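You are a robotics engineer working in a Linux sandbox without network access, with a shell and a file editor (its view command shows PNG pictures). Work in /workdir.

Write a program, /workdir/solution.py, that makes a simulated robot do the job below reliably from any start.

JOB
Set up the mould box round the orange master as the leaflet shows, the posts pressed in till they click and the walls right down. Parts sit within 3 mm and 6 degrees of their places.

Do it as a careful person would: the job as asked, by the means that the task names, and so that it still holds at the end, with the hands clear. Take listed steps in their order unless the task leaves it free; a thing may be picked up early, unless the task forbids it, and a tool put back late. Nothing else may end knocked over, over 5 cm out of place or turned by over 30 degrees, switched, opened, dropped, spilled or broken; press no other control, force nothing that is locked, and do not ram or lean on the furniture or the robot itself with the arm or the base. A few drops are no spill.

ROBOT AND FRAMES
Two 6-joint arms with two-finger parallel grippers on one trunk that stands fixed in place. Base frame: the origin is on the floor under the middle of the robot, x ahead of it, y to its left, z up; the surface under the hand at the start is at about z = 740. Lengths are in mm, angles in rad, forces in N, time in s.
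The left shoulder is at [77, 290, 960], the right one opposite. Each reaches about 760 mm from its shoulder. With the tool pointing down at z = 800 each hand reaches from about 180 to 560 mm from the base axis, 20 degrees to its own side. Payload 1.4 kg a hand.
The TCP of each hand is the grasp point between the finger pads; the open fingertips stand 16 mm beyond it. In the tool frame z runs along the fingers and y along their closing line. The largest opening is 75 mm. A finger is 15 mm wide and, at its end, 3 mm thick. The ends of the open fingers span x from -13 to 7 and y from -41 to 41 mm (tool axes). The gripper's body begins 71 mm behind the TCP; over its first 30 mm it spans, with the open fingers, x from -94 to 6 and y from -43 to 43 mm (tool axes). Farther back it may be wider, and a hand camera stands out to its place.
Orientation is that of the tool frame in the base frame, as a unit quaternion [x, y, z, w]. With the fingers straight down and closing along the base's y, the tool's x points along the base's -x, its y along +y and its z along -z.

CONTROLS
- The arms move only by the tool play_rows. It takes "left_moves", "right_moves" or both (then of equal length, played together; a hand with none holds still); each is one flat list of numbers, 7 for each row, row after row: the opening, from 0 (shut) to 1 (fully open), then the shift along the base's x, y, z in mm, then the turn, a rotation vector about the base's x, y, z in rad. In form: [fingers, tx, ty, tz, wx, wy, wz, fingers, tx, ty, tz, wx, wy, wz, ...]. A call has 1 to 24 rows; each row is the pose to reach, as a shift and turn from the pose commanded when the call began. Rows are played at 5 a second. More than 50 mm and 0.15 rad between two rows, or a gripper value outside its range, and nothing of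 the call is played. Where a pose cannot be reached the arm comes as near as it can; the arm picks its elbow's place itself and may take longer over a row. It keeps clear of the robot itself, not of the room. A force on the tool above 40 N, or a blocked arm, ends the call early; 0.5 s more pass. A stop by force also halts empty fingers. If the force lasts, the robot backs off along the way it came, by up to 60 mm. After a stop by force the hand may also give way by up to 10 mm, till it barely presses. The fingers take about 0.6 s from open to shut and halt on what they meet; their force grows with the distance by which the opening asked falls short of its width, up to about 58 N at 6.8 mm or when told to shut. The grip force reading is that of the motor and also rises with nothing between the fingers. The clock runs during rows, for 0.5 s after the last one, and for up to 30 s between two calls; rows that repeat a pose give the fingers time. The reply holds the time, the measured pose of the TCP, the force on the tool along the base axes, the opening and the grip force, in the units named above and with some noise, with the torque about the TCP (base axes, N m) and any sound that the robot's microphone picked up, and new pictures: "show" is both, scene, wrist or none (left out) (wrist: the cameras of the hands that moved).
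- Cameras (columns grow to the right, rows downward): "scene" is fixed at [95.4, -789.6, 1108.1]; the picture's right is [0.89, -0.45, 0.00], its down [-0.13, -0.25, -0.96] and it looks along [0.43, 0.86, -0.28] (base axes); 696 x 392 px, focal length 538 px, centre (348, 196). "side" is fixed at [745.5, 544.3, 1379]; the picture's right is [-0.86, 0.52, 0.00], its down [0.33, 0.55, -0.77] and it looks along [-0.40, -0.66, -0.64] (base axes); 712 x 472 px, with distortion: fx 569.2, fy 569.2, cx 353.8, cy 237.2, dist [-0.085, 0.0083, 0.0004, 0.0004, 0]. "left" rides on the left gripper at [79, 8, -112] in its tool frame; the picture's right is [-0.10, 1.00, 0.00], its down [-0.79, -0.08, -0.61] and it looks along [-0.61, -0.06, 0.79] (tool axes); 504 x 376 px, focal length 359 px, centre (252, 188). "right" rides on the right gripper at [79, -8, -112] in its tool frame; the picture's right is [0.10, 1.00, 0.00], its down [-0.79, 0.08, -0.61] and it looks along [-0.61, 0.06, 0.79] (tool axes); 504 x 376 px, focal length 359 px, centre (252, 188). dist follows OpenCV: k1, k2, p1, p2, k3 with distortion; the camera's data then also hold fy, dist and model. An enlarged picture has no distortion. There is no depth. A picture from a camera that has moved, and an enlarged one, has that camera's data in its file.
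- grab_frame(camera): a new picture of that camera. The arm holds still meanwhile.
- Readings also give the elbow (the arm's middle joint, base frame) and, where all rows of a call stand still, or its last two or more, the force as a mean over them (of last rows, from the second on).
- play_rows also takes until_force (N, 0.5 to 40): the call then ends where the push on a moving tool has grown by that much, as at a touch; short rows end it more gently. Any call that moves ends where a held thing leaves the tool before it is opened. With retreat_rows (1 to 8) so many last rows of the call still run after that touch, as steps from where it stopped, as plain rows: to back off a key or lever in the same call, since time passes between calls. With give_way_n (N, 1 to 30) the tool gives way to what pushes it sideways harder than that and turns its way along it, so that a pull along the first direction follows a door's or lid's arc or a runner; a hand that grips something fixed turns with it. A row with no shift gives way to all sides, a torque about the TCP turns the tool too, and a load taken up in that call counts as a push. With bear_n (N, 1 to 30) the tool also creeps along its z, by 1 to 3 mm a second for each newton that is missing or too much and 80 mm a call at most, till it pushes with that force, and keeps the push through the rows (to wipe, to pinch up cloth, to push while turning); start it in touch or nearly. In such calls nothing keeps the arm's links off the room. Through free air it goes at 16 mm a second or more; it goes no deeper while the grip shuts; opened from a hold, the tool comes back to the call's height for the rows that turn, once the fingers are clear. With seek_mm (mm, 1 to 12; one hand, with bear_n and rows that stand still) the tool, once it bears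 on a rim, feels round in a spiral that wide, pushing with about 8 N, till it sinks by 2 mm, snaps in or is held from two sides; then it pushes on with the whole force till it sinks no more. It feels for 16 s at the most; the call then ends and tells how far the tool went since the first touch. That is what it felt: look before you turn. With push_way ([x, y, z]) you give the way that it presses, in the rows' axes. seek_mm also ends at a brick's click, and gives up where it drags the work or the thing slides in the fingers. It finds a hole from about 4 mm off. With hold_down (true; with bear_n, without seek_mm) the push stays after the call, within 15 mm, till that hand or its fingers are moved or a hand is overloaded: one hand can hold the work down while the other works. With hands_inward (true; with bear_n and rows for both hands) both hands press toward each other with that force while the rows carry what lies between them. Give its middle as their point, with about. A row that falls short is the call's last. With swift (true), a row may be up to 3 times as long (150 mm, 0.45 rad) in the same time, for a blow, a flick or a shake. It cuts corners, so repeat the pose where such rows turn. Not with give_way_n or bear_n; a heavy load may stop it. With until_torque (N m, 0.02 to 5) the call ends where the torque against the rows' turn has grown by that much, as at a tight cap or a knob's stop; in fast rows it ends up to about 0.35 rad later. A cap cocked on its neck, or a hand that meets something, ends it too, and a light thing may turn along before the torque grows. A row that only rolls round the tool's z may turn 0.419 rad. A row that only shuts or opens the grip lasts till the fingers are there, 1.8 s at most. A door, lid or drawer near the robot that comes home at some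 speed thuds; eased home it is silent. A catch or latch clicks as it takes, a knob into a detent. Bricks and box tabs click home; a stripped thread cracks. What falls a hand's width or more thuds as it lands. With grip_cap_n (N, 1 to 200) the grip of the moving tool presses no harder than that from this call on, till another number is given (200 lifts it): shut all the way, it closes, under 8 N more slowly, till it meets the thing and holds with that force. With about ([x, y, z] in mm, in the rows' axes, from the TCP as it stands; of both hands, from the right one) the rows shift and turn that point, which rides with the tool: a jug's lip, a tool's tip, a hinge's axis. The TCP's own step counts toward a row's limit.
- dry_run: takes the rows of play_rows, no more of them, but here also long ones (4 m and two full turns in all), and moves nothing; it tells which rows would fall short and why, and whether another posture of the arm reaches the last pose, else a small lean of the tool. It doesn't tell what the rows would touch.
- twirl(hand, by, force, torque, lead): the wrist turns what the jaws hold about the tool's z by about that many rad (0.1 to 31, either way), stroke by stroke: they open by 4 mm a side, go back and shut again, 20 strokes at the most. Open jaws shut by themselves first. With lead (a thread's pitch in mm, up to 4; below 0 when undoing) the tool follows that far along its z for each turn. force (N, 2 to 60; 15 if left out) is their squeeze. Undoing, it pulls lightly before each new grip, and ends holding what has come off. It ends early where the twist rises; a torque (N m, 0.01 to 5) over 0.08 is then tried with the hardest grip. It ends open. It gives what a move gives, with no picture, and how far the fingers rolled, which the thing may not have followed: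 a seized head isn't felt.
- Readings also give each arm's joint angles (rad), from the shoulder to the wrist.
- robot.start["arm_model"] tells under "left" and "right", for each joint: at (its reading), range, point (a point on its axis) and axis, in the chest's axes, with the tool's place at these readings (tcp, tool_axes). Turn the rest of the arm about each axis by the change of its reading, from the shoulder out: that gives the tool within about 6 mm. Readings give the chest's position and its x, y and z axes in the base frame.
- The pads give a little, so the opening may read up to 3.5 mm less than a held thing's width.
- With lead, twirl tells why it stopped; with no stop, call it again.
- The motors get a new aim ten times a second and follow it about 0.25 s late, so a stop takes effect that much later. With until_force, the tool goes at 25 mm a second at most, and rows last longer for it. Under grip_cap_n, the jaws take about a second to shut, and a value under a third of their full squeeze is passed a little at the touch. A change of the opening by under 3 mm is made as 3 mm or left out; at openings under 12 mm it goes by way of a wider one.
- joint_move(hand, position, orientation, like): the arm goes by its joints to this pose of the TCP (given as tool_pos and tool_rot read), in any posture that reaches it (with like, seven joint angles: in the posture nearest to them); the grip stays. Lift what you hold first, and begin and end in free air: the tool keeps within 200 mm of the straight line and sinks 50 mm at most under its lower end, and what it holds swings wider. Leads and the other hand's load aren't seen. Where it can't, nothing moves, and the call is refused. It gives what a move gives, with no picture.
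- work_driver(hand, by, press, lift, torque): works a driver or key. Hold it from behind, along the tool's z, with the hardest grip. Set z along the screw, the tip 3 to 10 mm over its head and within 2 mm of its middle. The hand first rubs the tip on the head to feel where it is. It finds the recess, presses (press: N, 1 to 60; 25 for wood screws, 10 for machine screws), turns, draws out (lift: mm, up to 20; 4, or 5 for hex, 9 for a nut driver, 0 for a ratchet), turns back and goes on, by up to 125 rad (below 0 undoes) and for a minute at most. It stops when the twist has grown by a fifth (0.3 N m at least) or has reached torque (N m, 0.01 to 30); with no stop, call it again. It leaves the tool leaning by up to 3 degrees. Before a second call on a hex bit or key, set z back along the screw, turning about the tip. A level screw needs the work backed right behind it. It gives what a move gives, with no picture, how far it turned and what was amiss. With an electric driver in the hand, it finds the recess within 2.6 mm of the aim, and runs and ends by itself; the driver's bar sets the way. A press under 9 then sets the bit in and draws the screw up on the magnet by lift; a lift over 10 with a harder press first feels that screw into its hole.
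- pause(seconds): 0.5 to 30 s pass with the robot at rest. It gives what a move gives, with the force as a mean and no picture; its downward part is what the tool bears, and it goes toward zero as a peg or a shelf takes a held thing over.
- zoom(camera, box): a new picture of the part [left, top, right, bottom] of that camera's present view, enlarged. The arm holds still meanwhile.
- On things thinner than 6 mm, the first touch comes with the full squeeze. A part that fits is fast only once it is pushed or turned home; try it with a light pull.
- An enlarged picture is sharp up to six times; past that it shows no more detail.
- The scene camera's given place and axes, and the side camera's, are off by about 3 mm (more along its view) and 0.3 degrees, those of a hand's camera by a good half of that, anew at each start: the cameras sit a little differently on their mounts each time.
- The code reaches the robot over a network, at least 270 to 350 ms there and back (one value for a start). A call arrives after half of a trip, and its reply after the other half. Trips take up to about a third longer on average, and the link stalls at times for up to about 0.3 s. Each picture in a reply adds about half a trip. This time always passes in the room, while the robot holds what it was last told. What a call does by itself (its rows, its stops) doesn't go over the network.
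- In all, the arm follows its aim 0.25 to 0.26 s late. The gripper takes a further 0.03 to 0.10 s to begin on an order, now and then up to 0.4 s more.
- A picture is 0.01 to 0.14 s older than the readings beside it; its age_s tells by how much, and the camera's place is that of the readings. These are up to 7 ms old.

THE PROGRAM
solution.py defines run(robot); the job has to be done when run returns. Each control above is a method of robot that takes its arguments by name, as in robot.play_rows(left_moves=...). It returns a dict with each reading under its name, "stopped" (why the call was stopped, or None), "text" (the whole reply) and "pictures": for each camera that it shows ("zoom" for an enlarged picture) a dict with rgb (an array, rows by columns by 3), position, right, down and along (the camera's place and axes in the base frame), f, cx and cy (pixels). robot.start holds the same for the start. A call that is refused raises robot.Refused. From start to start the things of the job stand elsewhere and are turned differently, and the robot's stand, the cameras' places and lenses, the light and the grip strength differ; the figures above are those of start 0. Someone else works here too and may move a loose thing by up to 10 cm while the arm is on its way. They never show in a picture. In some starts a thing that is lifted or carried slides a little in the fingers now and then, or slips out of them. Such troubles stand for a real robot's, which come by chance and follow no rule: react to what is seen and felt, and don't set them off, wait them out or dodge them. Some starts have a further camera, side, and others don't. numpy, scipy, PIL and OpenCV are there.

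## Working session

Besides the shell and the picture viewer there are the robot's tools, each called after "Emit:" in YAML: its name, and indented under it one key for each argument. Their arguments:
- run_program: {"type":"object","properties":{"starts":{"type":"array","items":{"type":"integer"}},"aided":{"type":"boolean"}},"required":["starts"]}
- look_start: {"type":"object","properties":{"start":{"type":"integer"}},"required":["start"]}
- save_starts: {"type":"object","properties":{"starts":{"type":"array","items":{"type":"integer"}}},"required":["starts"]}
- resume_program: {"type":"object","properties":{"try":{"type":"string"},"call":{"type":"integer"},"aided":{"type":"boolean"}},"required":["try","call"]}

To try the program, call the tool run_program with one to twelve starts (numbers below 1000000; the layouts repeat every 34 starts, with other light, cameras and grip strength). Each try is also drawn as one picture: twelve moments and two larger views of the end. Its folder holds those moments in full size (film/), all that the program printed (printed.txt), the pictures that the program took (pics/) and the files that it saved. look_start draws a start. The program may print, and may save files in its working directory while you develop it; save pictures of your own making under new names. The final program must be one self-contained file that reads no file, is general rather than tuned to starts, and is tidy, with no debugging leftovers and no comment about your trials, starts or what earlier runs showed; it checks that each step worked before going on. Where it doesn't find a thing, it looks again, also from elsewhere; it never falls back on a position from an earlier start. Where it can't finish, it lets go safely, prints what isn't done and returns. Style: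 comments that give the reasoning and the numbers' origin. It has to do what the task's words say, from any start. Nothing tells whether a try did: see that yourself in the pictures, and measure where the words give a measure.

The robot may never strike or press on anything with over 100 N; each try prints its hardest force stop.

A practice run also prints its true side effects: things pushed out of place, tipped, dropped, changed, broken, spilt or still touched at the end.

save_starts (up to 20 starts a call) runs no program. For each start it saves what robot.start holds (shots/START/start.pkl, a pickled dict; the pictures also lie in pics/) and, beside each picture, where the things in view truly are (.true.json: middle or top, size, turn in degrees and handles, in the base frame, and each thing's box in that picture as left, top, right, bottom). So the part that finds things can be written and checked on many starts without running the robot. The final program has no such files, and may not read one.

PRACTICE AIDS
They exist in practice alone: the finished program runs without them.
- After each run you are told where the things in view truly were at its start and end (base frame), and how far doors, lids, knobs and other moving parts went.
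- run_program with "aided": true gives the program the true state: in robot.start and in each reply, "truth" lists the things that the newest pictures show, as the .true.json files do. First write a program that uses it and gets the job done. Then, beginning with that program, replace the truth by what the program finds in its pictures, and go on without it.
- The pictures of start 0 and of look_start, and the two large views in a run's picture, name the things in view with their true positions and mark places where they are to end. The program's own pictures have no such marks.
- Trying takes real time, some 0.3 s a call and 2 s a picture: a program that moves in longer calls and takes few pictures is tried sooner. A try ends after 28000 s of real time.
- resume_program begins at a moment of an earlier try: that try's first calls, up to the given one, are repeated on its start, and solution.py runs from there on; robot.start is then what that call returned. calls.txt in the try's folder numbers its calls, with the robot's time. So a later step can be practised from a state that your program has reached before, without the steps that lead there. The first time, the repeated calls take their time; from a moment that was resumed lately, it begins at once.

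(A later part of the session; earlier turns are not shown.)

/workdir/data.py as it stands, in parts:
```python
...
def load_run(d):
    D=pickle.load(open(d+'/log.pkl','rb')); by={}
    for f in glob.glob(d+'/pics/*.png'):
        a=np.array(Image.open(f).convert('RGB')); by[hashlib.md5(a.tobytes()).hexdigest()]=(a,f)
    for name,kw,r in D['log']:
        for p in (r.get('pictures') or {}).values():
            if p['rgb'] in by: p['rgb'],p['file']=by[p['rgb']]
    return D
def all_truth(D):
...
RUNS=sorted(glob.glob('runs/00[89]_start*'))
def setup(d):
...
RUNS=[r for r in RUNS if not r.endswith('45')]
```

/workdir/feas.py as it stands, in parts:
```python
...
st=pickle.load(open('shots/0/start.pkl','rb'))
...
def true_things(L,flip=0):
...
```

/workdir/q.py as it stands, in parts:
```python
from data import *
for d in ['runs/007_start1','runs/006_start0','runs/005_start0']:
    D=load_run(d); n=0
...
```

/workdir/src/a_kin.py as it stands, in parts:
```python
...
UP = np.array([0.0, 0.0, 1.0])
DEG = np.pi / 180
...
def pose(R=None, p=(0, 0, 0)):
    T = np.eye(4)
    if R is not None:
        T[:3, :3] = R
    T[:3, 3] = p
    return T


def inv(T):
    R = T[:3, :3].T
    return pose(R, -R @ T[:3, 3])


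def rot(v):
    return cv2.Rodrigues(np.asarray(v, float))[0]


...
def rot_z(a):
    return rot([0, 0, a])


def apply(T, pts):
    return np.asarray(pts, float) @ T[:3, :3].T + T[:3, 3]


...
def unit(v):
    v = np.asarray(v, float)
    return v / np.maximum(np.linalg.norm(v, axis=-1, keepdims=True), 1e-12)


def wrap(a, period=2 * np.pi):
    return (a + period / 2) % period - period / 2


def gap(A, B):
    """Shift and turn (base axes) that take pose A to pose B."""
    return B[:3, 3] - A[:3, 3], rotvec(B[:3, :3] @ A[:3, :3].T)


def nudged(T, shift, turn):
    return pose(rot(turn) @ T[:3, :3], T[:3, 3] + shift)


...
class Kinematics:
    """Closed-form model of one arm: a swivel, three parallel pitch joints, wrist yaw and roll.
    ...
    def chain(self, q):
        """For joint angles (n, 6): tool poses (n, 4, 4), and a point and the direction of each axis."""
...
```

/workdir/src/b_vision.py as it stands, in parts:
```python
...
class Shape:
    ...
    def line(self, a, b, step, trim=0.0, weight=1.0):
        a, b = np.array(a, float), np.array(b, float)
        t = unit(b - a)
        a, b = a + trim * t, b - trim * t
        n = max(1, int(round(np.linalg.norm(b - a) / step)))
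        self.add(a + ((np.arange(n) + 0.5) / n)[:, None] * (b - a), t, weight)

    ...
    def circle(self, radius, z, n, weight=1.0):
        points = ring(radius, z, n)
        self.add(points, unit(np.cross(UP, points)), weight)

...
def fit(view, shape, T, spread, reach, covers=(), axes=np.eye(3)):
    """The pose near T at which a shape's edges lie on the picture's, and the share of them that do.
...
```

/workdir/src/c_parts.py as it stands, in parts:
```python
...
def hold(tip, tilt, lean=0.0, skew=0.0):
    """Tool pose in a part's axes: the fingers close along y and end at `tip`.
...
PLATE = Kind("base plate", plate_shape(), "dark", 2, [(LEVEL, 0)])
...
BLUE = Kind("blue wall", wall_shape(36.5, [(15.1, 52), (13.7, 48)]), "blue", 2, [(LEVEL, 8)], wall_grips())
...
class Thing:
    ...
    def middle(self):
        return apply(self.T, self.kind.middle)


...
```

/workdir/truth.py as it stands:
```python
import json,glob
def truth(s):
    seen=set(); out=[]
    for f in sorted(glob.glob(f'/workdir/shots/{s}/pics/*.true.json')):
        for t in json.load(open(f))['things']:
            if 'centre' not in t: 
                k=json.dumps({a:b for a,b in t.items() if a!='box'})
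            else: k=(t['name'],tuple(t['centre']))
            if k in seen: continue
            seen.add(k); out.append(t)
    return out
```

View /workdir/pics/m.png

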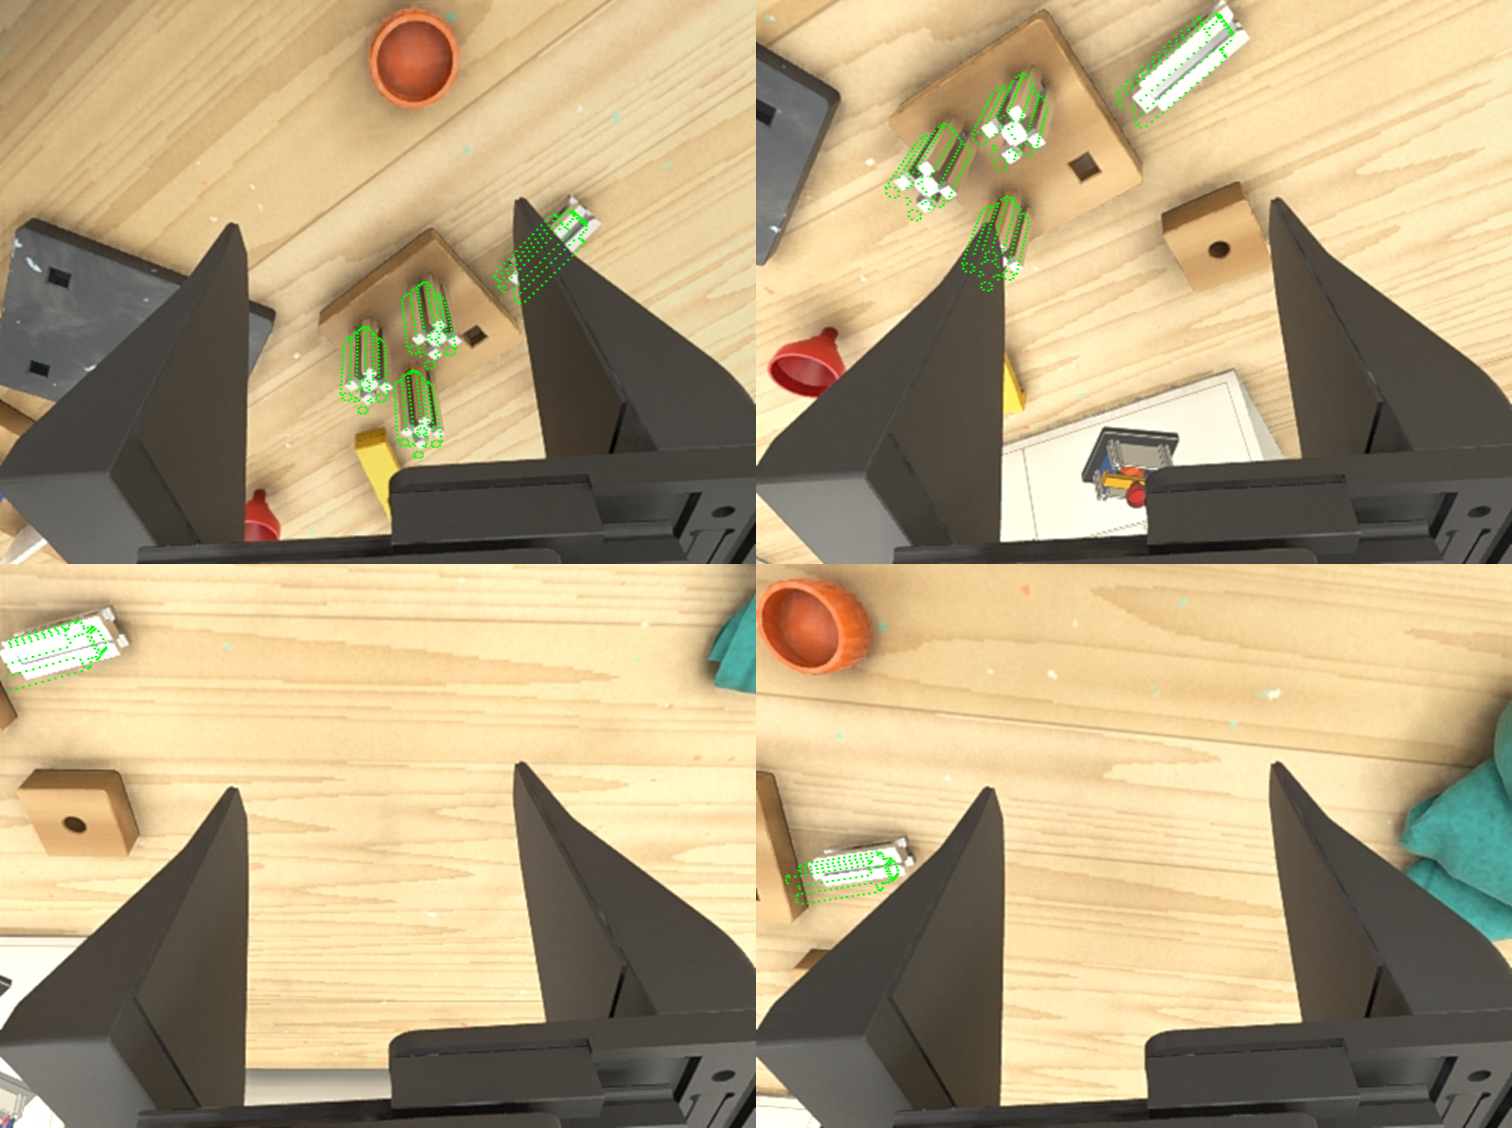

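```bash
cd /workdir && cat > t6.py <<'E'
from data import *
from scipy.optimize import least_squares
R=pickle.load(open('search.pkl','rb'))
DATA=[]
for d,(out,th) in zip(RUNS,R):
    arms,views,things=setup(d); D=load_run(d); true=true_things(all_truth(D)); S={'left':[],'right':[]}
    for vi,v in enumerate(views):
        side='left' if vi<13 else 'right'
        if vi%13<7:
            T,sup=max((fit(v,PLATE.shape,nudged(things[0].T,np.random.randn(3)*[3,3,1],np.zeros(3)),(20,20,10,3,3,4),8) for r in range(4)),key=lambda x:x[1])
            if sup>.45: S[side].append((v.q,inv(v.pose)@T,true[0].T,np.zeros(3),True))
        for o in out:
            if o[1]==vi and o[2] in('master','bridge','white wall','blue wall','post') and o[5]<18 and o[3]>.58 and o[4]>.48:
                t=true[o[6]]; T,sup=fit(v,t.kind.shape,o[7],(5,5,5,1,1,3),2)
                S[side].append((v.q,inv(v.pose)@T,t.T,t.kind.middle,False))
    for s in S: DATA.append((d,arms[s],S[s]))
pickle.dump([(d,a.side,a.mount,a.true.origin,S) for d,a,S in DATA],open('sight.pkl','wb'))
E
python3 t6.py; cat > t7.py <<'E'
from data import *
from scipy.optimize import least_squares
DATA=pickle.load(open('sight.pkl','rb'))
def model(K,q,x,mount,use):
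    K.offsets=np.zeros(6); T,P,A=K.chain(q+x[:6]*DEG)
    com=T[:,:3,3]+T[:,:3,:3]@[-35,0,-110]
    tau=(np.cross(com[:,None]-P,-UP)*A).sum(2)/100     # lever in 100 mm
    dq=np.zeros_like(q)
    if 'sag' in use: dq[:,1:5]=tau[:,1:5]*x[6:10]*DEG
    T=K.chain(q+x[:6]*DEG+dq)[0]@mount
    if 'mount' in use: T=T@pose(rot(x[10:13]*DEG))
    if 'base' in use: T=pose(None,x[13:16])@T
    if 'gain' in use: T=K.chain(q+x[:6]*DEG+dq+(q-[0,.5,1.4,1.2,1.57,0])*x[16:22]*DEG)[0]@mount
    return T
for use in ([],['sag'],['mount'],['base'],['gain'],['sag','mount']):
    X=[];E=[]
    for d,side,mount,origin,S in DATA:
        K=Kinematics(st,side); K.origin=origin
        q=np.array([s[0] for s in S]); M=np.array([s[1] for s in S]); G=np.array([s[2] for s in S]); mid=np.array([np.r_[s[3],1] for s in S]); pl=np.array([s[4] for s in S])
        def res(x):
            C=model(K,q,x,mount,use); W=C@M
            e=np.einsum('nij,nj->ni',W-G,mid)[:,:3]; ray=unit(W[:,:3,3]-C[:,:3,3])
            e=e-ray*(e*ray).sum(1,keepdims=True)*np.where(pl,0.3,0.85)[:,None]
            return np.r_[e.ravel(),(W[pl,:2,2]*200).ravel(),x/np.r_[[3]*6,[1]*4,[.3]*3,[5]*3,[1]*6]]
        r=least_squares(res,np.zeros(22),loss='soft_l1'); X.append(r.x); E.append(np.sqrt(np.mean(res(r.x)[:-22]**2)))
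    print(use,'rms',np.median(E).round(2),np.max(E).round(2)); print('  mean',np.mean(X,0)); print('  sd  ',np.std(X,0))
E
python3 t7.py
```

```text
[] rms 1.63 3.21
  mean [ 0.02  0.74 -0.92  0.83  0.44 -0.05  0.    0.    0.    0.    0.    0.    0.    0.    0.    0.    0.    0.    0.    0.    0.    0.  ]
  sd   [0.62 0.96 1.54 1.65 1.32 2.64 0.   0.   0.   0.   0.   0.   0.   0.   0.   0.   0.   0.   0.   0.   0.   0.  ]
['sag'] rms 1.35 2.64
  mean [-0.03  0.09 -1.37  0.54  0.41 -0.03  0.08  0.36  0.32 -0.3   0.    0.    0.    0.    0.    0.    0.    0.    0.    0.    0.    0.  ]
  sd   [0.63 1.9  2.84 1.76 1.33 2.67 0.23 0.98 0.91 0.51 0.   0.   0.   0.   0.   0.   0.   0.   0.   0.   0.   0.  ]
['mount'] rms 1.54 3.17
  mean [-0.02  0.78 -0.95  0.87  0.58  0.24 -0.   -0.    0.    0.   -0.07 -0.02  0.11  0.    0.    0.    0.    0.    0.    0.    0.    0.  ]
  sd   [0.6  0.93 1.54 1.61 1.32 2.59 0.   0.   0.   0.   0.17 0.32 0.25 0.   0.   0.   0.   0.   0.   0.   0.   0.  ]
['base'] rms 1.23 2.44
  mean [ 0.55 -0.02  0.56  0.3   0.42  0.15  0.   -0.   -0.    0.    0.    0.   -0.    6.25 -0.05  0.51  0.    0.    0.    0.    0.    0.  ]
  sd   [0.44 0.43 0.51 1.3  1.36 2.67 0.   0.   0.   0.   0.   0.   0.   4.56 3.41 2.58 0.   0.   0.   0.   0.   0.  ]
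['gain'] rms 1.03 2.19
  mean [ 0.5   0.46 -0.47  0.47  0.5   0.31  0.    0.   -0.   -0.    0.    0.    0.    0.    0.    0.   -0.93 -0.01 -0.26 -0.9  -0.18  0.06]
  sd   [0.69 1.08 1.67 1.82 1.34 2.68 0.   0.   0.   0.   0.   0.   0.   0.   0.   0.   0.59 0.39 0.44 0.46 0.23 0.35]
['sag', 'mount'] rms 1.27 2.58
  mean [-0.06  0.09 -1.33  0.57  0.53  0.25  0.09  0.32  0.33 -0.32 -0.01 -0.04  0.13  0.    0.    0.    0.    0.    0.    0.    0.    0.  ]
  sd   [0.62 1.84 2.91 1.76 1.32 2.65 0.22 0.99 0.93 0.38 0.1  0.27 0.29 0.   0.   0.   0.   0.   0.   0.   0.   0.  ]
```

```bash
cd /workdir && cat > t7.py <<'E'
from data import *
from scipy.optimize import least_squares
DATA=pickle.load(open('sight.pkl','rb'))
def model(K,q,x,mount,use):
    K.offsets=np.zeros(6); K.UPPER,K.FORE,K.WRIST,K.SHOULDER_OUT,K.TCP=Kinematics.UPPER,Kinematics.FORE,Kinematics.WRIST,Kinematics.SHOULDER_OUT,Kinematics.TCP
    if 'link' in use: K.UPPER+=x[22]; K.FORE=(245+x[23],60.); K.WRIST+=x[24]; K.SHOULDER_OUT+=x[25]; K.TCP=K.TCP+x[26:29]
    T,P,A=K.chain(q+x[:6]*DEG)
    com=T[:,:3,3]+T[:,:3,:3]@[-35,0,-110]
    tau=(np.cross(com[:,None]-P,-UP)*A).sum(2)/100     # lever in 100 mm
    dq=np.zeros_like(q)
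    if 'sag' in use: dq[:,1:5]=tau[:,1:5]*x[6:10]*DEG
    if 'gain' in use: dq+=(q-[0,.5,1.4,1.2,1.57,0])*x[16:22]*DEG
    T=K.chain(q+x[:6]*DEG+dq)[0]@mount
    if 'mount' in use: T=T@pose(rot(x[10:13]*DEG))
    if 'base' in use: T=pose(None,x[13:16])@T
    return T
for use in (['base'],['link'],['gain','base'],['sag','base'],['sag','base','mount'],['link','base'],['sag','gain','mount'],['sag','gain','base','link','mount']):
    X=[];E=[]
    for d,side,mount,origin,S in DATA:
        K=Kinematics(st,side); K.origin=origin
        q=np.array([s[0] for s in S]); M=np.array([s[1] for s in S]); G=np.array([s[2] for s in S]); mid=np.array([np.r_[s[3],1] for s in S]); pl=np.array([s[4] for s in S])
        def res(x):
            C=model(K,q,x,mount,use); W=C@M
            e=np.einsum('nij,nj->ni',W-G,mid)[:,:3]; ray=unit(W[:,:3,3]-C[:,:3,3])
            e=e-ray*(e*ray).sum(1,keepdims=True)*np.where(pl,0.3,0.85)[:,None]
            return np.r_[e.ravel(),(W[pl,:2,2]*200).ravel(),x/np.r_[[3]*6,[1]*4,[.3]*3,[8]*3,[1]*6,[3]*7]]
        r=least_squares(res,np.zeros(29),loss='soft_l1'); X.append(r.x); E.append(np.sqrt(np.mean(res(r.x)[:-29]**2)))
    print(use,'rms',np.median(E).round(2),np.max(E).round(2)); u=np.abs(X).max(0)>0; print('  mean',np.mean(X,0)[u]); print('  sd  ',np.std(X,0)[u])
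    if use==['base']: print(np.c_[np.array(X)[::2][:,13:16],np.array(X)[1::2][:,13:16]], [o[3] for o in DATA[:4]])
print(st['arm_model']['left'])
E
python3 t7.py
```

```text
['base'] rms 1.23 2.44
  mean [ 0.57 -0.03  0.58  0.29  0.42  0.15  0.   -0.    0.   -0.    0.   -0.   -0.    6.4  -0.06  0.53]
  sd   [0.43 0.45 0.52 1.35 1.36 2.67 0.   0.   0.   0.   0.   0.   0.   4.62 3.56 3.17]
[[ 4.15  1.92  7.83  5.18 -0.43  3.26]
 [17.66  3.63 -2.66  4.08  1.86 -1.22]
 [ 5.97  1.26  0.17  8.13 -5.71 -2.05]
 [ 4.36 -2.73  0.83  7.79 -6.09 -6.1 ]
 [ 8.65  3.49 -0.43 12.88 -5.3   0.71]
 [ 6.44  1.    0.47 13.68  1.8  -3.  ]
 [ 0.84  0.63  5.53 13.07 -2.73  3.35]
 [ 2.89 -2.84  1.43  1.88 -3.07  0.98]
 [-1.74  4.19  2.73  1.15 -1.71 -3.35]
 [ 7.51  6.28  4.99  7.89  2.26  3.21]
 [ 7.39  3.65  1.66 -0.39 -5.46 -0.4 ]
 [ 4.83  4.83 -3.06  9.32 -2.11 -2.07]] [array([ 60., 300., 960.]), array([  60., -300.,  960.]), array([ 60., 300., 960.]), array([  60., -300.,  960.])]
['link'] rms 1.27 2.63
  mean [-0.16  0.99 -0.47  0.12  0.51 -0.1   0.    0.    0.   -0.   -0.   -0.    0.   -0.   -0.   -0.   -0.   -0.   -0.    0.    0.   -0.   -0.68  1.64 -5.24 -0.99  0.82 -0.46  0.19]
  sd   [0.63 0.6  0.8  1.39 1.34 2.67 0.   0.   0.   0.   0.   0.   0.   0.   0.   0.   0.   0.   0.   0.   0.   0.   1.33 1.72 2.31 2.42 1.02 2.09 1.82]
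['gain', 'base'] rms 0.83 2.23
  mean [ 0.6  -0.52  0.75  0.2   0.47  0.38 -0.    0.   -0.    0.    0.   -0.   -0.    4.89 -1.52 -1.75 -0.45  0.01 -0.57 -0.95 -0.14 -0.03]
  sd   [0.49 0.79 0.9  1.28 1.37 2.69 0.   0.   0.   0.   0.   0.   0.   4.43 2.96 2.34 0.35 0.23 0.26 0.37 0.24 0.28]
['sag', 'base'] rms 0.87 2.3
  mean [ 0.46 -2.54  1.2   0.13  0.47  0.37  0.38  0.1   0.4   0.06  0.   -0.   -0.    7.   -1.35 -2.44]
  sd   [0.45 1.22 0.77 1.48 1.37 2.69 0.18 0.39 0.26 0.3  0.   0.   0.   4.91 3.22 2.45]
['sag', 'base', 'mount'] rms 0.82 2.28
  mean [ 0.43 -2.45  1.21  0.17  0.53  0.65  0.37  0.07  0.42 -0.02 -0.03  0.    0.05  7.02 -1.34 -2.41]
  sd   [0.45 1.17 0.76 1.45 1.35 2.72 0.17 0.38 0.25 0.19 0.1  0.25 0.28 4.91 3.21 2.41]
['link', 'base'] rms 0.76 2.23
  mean [ 0.38  0.48  0.2  -0.06  0.55  0.3  -0.   -0.    0.   -0.    0.    0.    0.    7.94 -1.3  -1.16  0.   -0.    0.    0.    0.   -0.   -2.35 -1.16 -4.   -2.56  0.31 -0.   -1.11]
  sd   [0.45 0.38 0.46 1.33 1.36 2.68 0.   0.   0.   0.   0.   0.   0.   4.96 3.04 3.13 0.   0.   0.   0.   0.   0.   1.17 0.72 1.15 1.38 0.7  1.67 1.22]
['sag', 'gain', 'mount'] rms 0.91 2.1
  mean [ 0.46  0.7  -1.16  0.48  0.56  0.55 -0.06  0.28  0.01  0.01 -0.02 -0.02  0.12  0.    0.    0.   -0.9   0.19 -0.16 -0.64 -0.15  0.07]
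  sd   [0.68 1.5  1.6  1.85 1.3  2.67 0.2  0.5  0.47 0.12 0.09 0.21 0.27 0.   0.   0.   0.58 0.3  0.35 0.46 0.16 0.36]
['sag', 'gain', 'base', 'link', 'mount'] rms 0.68 2.09
  mean [ 0.48  0.36 -0.05 -0.01  0.47  0.34 -0.14  0.28  0.32  0.    0.02  0.04  0.02  5.36 -1.69  0.66 -0.37  0.32 -0.3  -0.31 -0.15 -0.03 -1.05 -0.04 -0.38 -0.85 -0.06 -0.1   0.12]
  sd   [0.5  1.   0.62 1.29 1.36 2.67 0.18 0.32 0.29 0.09 0.08 0.11 0.11 4.16 3.16 2.15 0.33 0.2  0.16 0.16 0.13 0.2  0.87 0.84 0.48 0.97 0.57 1.91 0.72]
{'at': [0.55065, 0.28379, 0.0, 1.58371, 1.26798, 1.56469, 0.54542], 'range': [[-2.58309, 3.01942], [-1.53589, 2.05949], [0.0, 0.0], [0.03491, 3.05433], [-1.53589, 1.53589], [0.03491, 3.10669], [-2.05949, 2.05949]], 'point': [[60.0, 300.0, -40.9], [77.0, 289.5, 0.0], [77.0, 289.5, 0.0], [140.0, 250.8, 253.4], [354.6, 119.1, 239.2], [388.7, 98.2, 165.4], [355.1, 118.6, 129.9]], 'axis': [[0.0, 0.0, -1.0], [0.5232, 0.8522, 0.0], [0.0, 0.0, 0.0], [0.5232, 0.8522, 0.0], [0.5232, 0.8522, 0.0], [0.8522, -0.5232, 0.006], [-0.0019, 0.0083, 1.0]], 'slides': [False, False, False, False, False, False, False], 'tcp': [311.4, 117.7, -1.2], 'tool_axes': [[-1.0, 0.0053, -0.002], [0.0053, 1.0, -0.0083], [0.0019, -0.0083, -1.0]]}
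```

```bash
cd /workdir && cat > t8.py <<'E'
from data import *
from scipy.optimize import least_squares
DATA=pickle.load(open('sight.pkl','rb'))
QM=np.array([0,.5,1.4,1.2,1.57,0])
def run(gain0,gsd,bsd,wrist=0,osd=[2]*6):
    E=[];Z=[];RR=[]
    for pair in zip(DATA[::2],DATA[1::2]):
        A=[]
        for d,side,mount,origin,S in pair:
            K=Kinematics(st,side); K.WRIST+=wrist
            A.append((K,mount,np.array([s[0] for s in S]),np.array([s[1] for s in S]),np.array([s[2] for s in S]),np.array([np.r_[s[3],1] for s in S]),np.array([s[4] for s in S])))
        def world(x,i):
            K,mount,q,M,G,mid,pl=A[i]; y=x[15*i:15*i+15]
            C=pose(None,y[12:15])@K.chain(q+y[:6]*DEG+(q-QM)*(gain0+y[6:12])*DEG)[0]@mount; return C,C@M
        def res(x):
            P=nudged(A[0][4][0],[x[30],x[31],0],[0,0,x[32]*DEG]); r=[]
            for i in(0,1):
                W=world(x,i)[1][A[i][6]]
                r+=[np.r_[gap(P,w)]*[1,1,1,300,300,300] for w in W]+[x[15*i:15*i+15]/np.r_[osd,[gsd]*6,[bsd]*3]]
            return np.concatenate(r)
        r=least_squares(res,np.zeros(33),loss='soft_l1'); x=r.x; RR.append(np.sqrt(2*r.cost/len(r.fun)))
        a=[];b=[]
        for i in(0,1):
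            C,W=world(x,i); K,mount,q,M,G,mid,pl=A[i]
            w=np.einsum('nij,nj->ni',W,mid)[:,:3]; g=np.einsum('nij,nj->ni',G,mid)[:,:3]; c=C[:,:3,3]
            a.append((c+(w-c)*((g[:,2]-c[:,2])/(w[:,2]-c[:,2]))[:,None])[~pl]); b.append(g[~pl])
        a=np.vstack(a); b=np.vstack(b)
        f=lambda y:(apply(pose(rot_z(y[2]),[y[0],y[1],0]),a)-b)[:,:2].ravel()
        E.append(np.hypot(*least_squares(f,np.zeros(3),loss='soft_l1').fun.reshape(-1,2).T))
    print(gain0,gsd,bsd,wrist,'cal',np.mean(RR).round(2),'err pct',np.percentile(np.concatenate(E),[50,90,99]))
z=np.zeros(6); g=np.array([-.45,0,-.57,-.95,-.14,0])
run(z,1e-3,1e-3); run(z,1e-3,1e-3,osd=[.7,.7,.7,2,2,3]); run(z,1e-3,3,osd=[.7,.7,.7,2,2,3]); run(g,1e-3,1e-3); run(g,1e-3,1e-3,osd=[.7,.8,.9,2,2,3]); run(g,.35,2,osd=[.7,.8,.9,2,2,3]); run(z,1e-3,1e-3,-5,osd=[.7,.8,.9,2,2,3]);run(z,1,3,osd=[.7,.8,.9,2,2,3])
E
python3 t8.py
```

```text
[0. 0. 0. 0. 0. 0.] 0.001 0.001 0 cal 0.7 err pct [ 4.45  8.73 12.67]
[0. 0. 0. 0. 0. 0.] 0.001 0.001 0 cal 0.71 err pct [ 4.4   8.88 12.59]
[0. 0. 0. 0. 0. 0.] 0.001 3 0 cal 0.69 err pct [ 4.58  9.22 13.96]
[-0.45  0.   -0.57 -0.95 -0.14  0.  ] 0.001 0.001 0 cal 0.69 err pct [ 2.66  5.8  11.97]
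[-0.45  0.   -0.57 -0.95 -0.14  0.  ] 0.001 0.001 0 cal 0.7 err pct [ 2.82  5.99 12.27]
[-0.45  0.   -0.57 -0.95 -0.14  0.  ] 0.35 2 0 cal 0.64 err pct [ 2.84  6.21 12.39]
[0. 0. 0. 0. 0. 0.] 0.001 0.001 -5 cal 0.75 err pct [ 4.13  8.74 14.21]
[0. 0. 0. 0. 0. 0.] 1 3 0 cal 0.61 err pct [ 3.09  7.26 11.03]
```

```bash
cd /workdir && cat > t9.py <<'E'
from feas import *
for s in range(34):
    L=truth(s); things=true_things(L); a=arms[1]
    lf=[t for t in L if t['name']=='mould box leaflet']
    W=[t for t in things if t.kind is BLUE]; w=max(W,key=lambda t:np.linalg.norm(t.T[:2,3]-a.K.origin[:2]))
    d=w.T[:3,3]-a.K.origin; rel=wrap(np.arctan2(w.T[1,0],w.T[0,0])-np.arctan2(d[1],d[0]),np.pi)/DEG
    need=None
    for lean in range(0,30):
        H=np.array([hold([x,0,z],t,l) for t in range(-24,62,6) for x in(-28,-20,-10,0,10,20,28) for l in(lean,-lean) for z in(33,38)])
        T=(w.T@BLUE.turns[:,None]@H[None]).reshape(-1,4,4); m=a.solve(T)[1]; T2=T.copy(); T2[:,2,3]+=16; m=np.minimum(m,a.solve(T2)[1])
        if m.max()>0.03: need=lean; i=m.argmax(); break
    print(s,'wall',w.T[:2,3].round(),'r',np.hypot(*d[:2]).round(),'rel',rel.round(),'lean',need,'| leaflet',[(t['centre'],t['yaw']) for t in lf], 'max x',max((t.middle[0].round(),t.middle[1].round(),t.kind.name) for t in things))
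E
python3 t9.py
```

```text
0 wall [ 527. -292.] r 467.0 rel 68.0 lean 0 | leaflet [] max x (np.float64(613.0), np.float64(-78.0), 'bridge')
1 wall [ 580. -249.] r 522.0 rel 60.0 lean 0 | leaflet [] max x (np.float64(677.0), np.float64(235.0), 'funnel')
2 wall [ 618. -182.] r 570.0 rel 77.0 lean 8 | leaflet [] max x (np.float64(634.0), np.float64(117.0), 'bridge')
3 wall [ 585. -181.] r 538.0 rel 75.0 lean 0 | leaflet [] max x (np.float64(687.0), np.float64(232.0), 'master')
4 wall [ 643. -173.] r 597.0 rel 61.0 lean 0 | leaflet [] max x (np.float64(643.0), np.float64(-173.0), 'blue wall')
5 wall [ 457. -277.] r 398.0 rel 90.0 lean 0 | leaflet [] max x (np.float64(584.0), np.float64(-42.0), 'bridge')
6 wall [ 461. -132.] r 435.0 rel -88.0 lean 0 | leaflet [] max x (np.float64(588.0), np.float64(-159.0), 'bridge')
7 wall [ 531. -170.] r 489.0 rel 70.0 lean 0 | leaflet [] max x (np.float64(566.0), np.float64(305.0), 'funnel holder')
8 wall [ 601. -183.] r 554.0 rel 85.0 lean 8 | leaflet [] max x (np.float64(661.0), np.float64(162.0), 'funnel')
9 wall [ 523. -106.] r 502.0 rel -89.0 lean 0 | leaflet [] max x (np.float64(587.0), np.float64(129.0), 'bridge')
10 wall [ 621. -235.] r 565.0 rel -80.0 lean 8 | leaflet [] max x (np.float64(621.0), np.float64(-235.0), 'blue wall')
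11 wall [ 592. -118.] r 562.0 rel 74.0 lean 3 | leaflet [] max x (np.float64(680.0), np.float64(208.0), 'master')
12 wall [ 593. -227.] r 538.0 rel 63.0 lean 0 | leaflet [] max x (np.float64(734.0), np.float64(-240.0), 'bridge')
13 wall [ 609. -284.] r 549.0 rel 68.0 lean 0 | leaflet [] max x (np.float64(609.0), np.float64(-284.0), 'blue wall')
14 wall [ 475. -194.] r 428.0 rel 54.0 lean 0 | leaflet [] max x (np.float64(625.0), np.float64(165.0), 'bridge')
15 wall [ 506. -253.] r 448.0 rel 55.0 lean 0 | leaflet [] max x (np.float64(708.0), np.float64(290.0), 'funnel')
16 wall [ 530. -152.] r 493.0 rel 63.0 lean 0 | leaflet [] max x (np.float64(650.0), np.float64(40.0), 'bridge')
17 wall [526. -95.] r 509.0 rel 46.0 lean 0 | leaflet [] max x (np.float64(687.0), np.float64(462.0), 'funnel')
18 wall [ 595. -233.] r 539.0 rel 55.0 lean 0 | leaflet [] max x (np.float64(612.0), np.float64(137.0), 'funnel')
19 wall [ 452. -200.] r 405.0 rel -76.0 lean 0 | leaflet [] max x (np.float64(665.0), np.float64(190.0), 'master')
20 wall [ 604. -213.] r 551.0 rel 85.0 lean 7 | leaflet [] max x (np.float64(604.0), np.float64(-213.0), 'blue wall')
21 wall [ 502. -133.] r 472.0 rel -86.0 lean 0 | leaflet [] max x (np.float64(648.0), np.float64(217.0), 'bridge')
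22 wall [ 609. -185.] r 561.0 rel 67.0 lean 0 | leaflet [] max x (np.float64(643.0), np.float64(134.0), 'bridge')
23 wall [ 583. -209.] r 531.0 rel 73.0 lean 0 | leaflet [] max x (np.float64(640.0), np.float64(-1.0), 'funnel')
24 wall [ 488. -245.] r 432.0 rel 76.0 lean 0 | leaflet [] max x (np.float64(603.0), np.float64(70.0), 'bridge')
25 wall [ 479. -211.] r 428.0 rel 72.0 lean 0 | leaflet [] max x (np.float64(670.0), np.float64(95.0), 'master')
26 wall [ 571. -181.] r 525.0 rel 75.0 lean 0 | leaflet [] max x (np.float64(643.0), np.float64(83.0), 'funnel')
27 wall [ 560. -298.] r 500.0 rel 69.0 lean 0 | leaflet [] max x (np.float64(692.0), np.float64(201.0), 'master')
28 wall [571. -99.] r 549.0 rel 66.0 lean 0 | leaflet [] max x (np.float64(703.0), np.float64(342.0), 'master')
29 wall [ 581. -235.] r 525.0 rel -68.0 lean 0 | leaflet [] max x (np.float64(668.0), np.float64(156.0), 'bridge')
30 wall [ 625. -137.] r 588.0 rel -79.0 lean 14 | leaflet [] max x (np.float64(700.0), np.float64(199.0), 'bridge')
31 wall [ 550. -216.] r 497.0 rel 83.0 lean 0 | leaflet [] max x (np.float64(643.0), np.float64(172.0), 'master')
32 wall [ 575. -122.] r 545.0 rel -83.0 lean 6 | leaflet [] max x (np.float64(744.0), np.float64(330.0), 'funnel')
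33 wall [ 553. -195.] r 504.0 rel 77.0 lean 0 | leaflet [] max x (np.float64(663.0), np.float64(-180.0), 'bridge')
```

```bash
cd /workdir && cat > t10.py <<'E'
from data import *
import collections
for side in('left','right'):
  X=collections.defaultdict(list)
  for d in RUNS:
    D=pickle.load(open(d+'/log.pkl','rb'))
    for n in D['notes']:
        if n[1]=='lag' and n[2]==side:
            t,q,aim=n[3:6]
            for j in range(6):
                s=np.sign(round((aim-t)[j]/DEG,2))
                if s: X[j,s].append((aim-q)[j]/DEG)
  for j in range(6): print(side,j+1,[(s,len(X[j,s]),np.percentile(X[j,s],[10,50,90]).round(2)) for s in(1,-1) if X[j,s]])
E
python3 t10.py; sed -n 1,200p exp4.py | cut -c1-220 | tail -50
```

```text
left 1 [(1, 59, array([0.14, 0.26, 0.42])), (-1, 97, array([-0.38, -0.26, -0.12]))]
left 2 [(1, 96, array([0.48, 0.73, 1.04])), (-1, 60, array([-1.12, -0.73, -0.42]))]
left 3 [(1, 113, array([-0.04,  0.41,  0.77])), (-1, 43, array([-1.05, -0.53,  0.12]))]
left 4 [(1, 41, array([0.1 , 0.38, 0.7 ])), (-1, 110, array([-0.71, -0.28,  0.08]))]
left 5 [(1, 71, array([0.16, 0.38, 0.56])), (-1, 52, array([-0.59, -0.35,  0.02]))]
left 6 [(1, 52, array([0.15, 0.32, 0.54])), (-1, 61, array([-0.55, -0.32, -0.14]))]
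right 1 [(1, 69, array([0.11, 0.24, 0.36])), (-1, 87, array([-0.39, -0.23, -0.08]))]
right 2 [(1, 97, array([0.39, 0.73, 1.1 ])), (-1, 59, array([-1.17, -0.85, -0.5 ]))]
right 3 [(1, 112, array([-0.12,  0.41,  0.97])), (-1, 44, array([-1.09, -0.57,  0.16]))]
right 4 [(1, 55, array([-0.01,  0.37,  0.69])), (-1, 101, array([-0.79, -0.41, -0.02]))]
right 5 [(1, 44, array([0.18, 0.36, 0.62])), (-1, 74, array([-0.6 , -0.39, -0.02]))]
right 6 [(1, 65, array([0.13, 0.31, 0.51])), (-1, 47, array([-0.52, -0.29, -0.14]))]
def run(robot):
    np.set_printoptions(precision=2, suppress=True, linewidth=200)
    L, Rr = Arm0(robot, "left"), Arm0(robot, "right")
    Rr.goto(pose(tool_R(-0.47, 0, 0), [280, -450, 960]))
    L.goto(pose(tool_R(-0.3, 0, 0), [440, 120, 880]))
    q0 = L.K.inverse(L.cmd)[0][0]
    def to(q, n=1, tag=""):
        a = L.K.inverse(L.cmd)[0][0]
        L.rows(list(L.K.chain(a + (np.arange(1, n + 1) / n)[:, None] * (q - a))[0]))
        robot.note("step", tag, q.copy(), L.q.copy(), n, L.r["left_wrist_force"])
    sg = np.array([1, 1, -1, 1, 1, 1.0])
    x = 0
    for d, n in ((0.15, 16), (-0.15, 26), (0.15, 22)):
        for k in range(n):
            x += d; to(q0 + sg * x * DEG, 1, "ramp")
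    for k in range(4):
        to(q0 + sg * x * DEG, 5, "wait")
    rng = np.random.default_rng(0)
    for k in range(70):
        to(q0 + rng.uniform(-1, 1, 6) * DEG * (1.8 if k % 2 else 1.0), [1, 3, 8][k % 3], "rand")
```

```bash
cd /workdir && cat > t10.py <<'E'
from data import *
img=np.full((640,1500,3),255,np.uint8)
for di,d in enumerate(('runs/007_start1','runs/007_start2')):
    D=pickle.load(open(d+'/log.pkl','rb')); N=[n for n in D['notes'] if n[1]=='step']
    for a,b in zip(N,N[1:]):
        if b[2]!='rand': continue
        for j in range(6):
            x=(b[3]-a[4])[j]/DEG; y=(b[4]-a[4])[j]/DEG
            ox,oy=250+500*(j%3),160+320*(j//3)
            cv2.circle(img,(int(ox+x*75),int(oy-(x-y)*100)),3,{1:(0,0,255),3:(0,160,0),8:(255,0,0)}[b[5]],-1 if di else 1)
for j in range(6):
    ox,oy=250+500*(j%3),160+320*(j//3)
    for k in range(-3,4): cv2.line(img,(ox+75*k,oy-150),(ox+75*k,oy+150),(200,200,200))
    for k in range(-2,3): cv2.line(img,(ox-240,oy+50*k),(ox+240,oy+50*k),(200,200,200) if k else (0,0,0))
    cv2.putText(img,'j%d'%(j+1),(ox-230,oy-130),0,.7,(0,0,0))
cv2.imwrite('pics/m.png',img)
E
python3 t10.py
```

```text
(no output)
```

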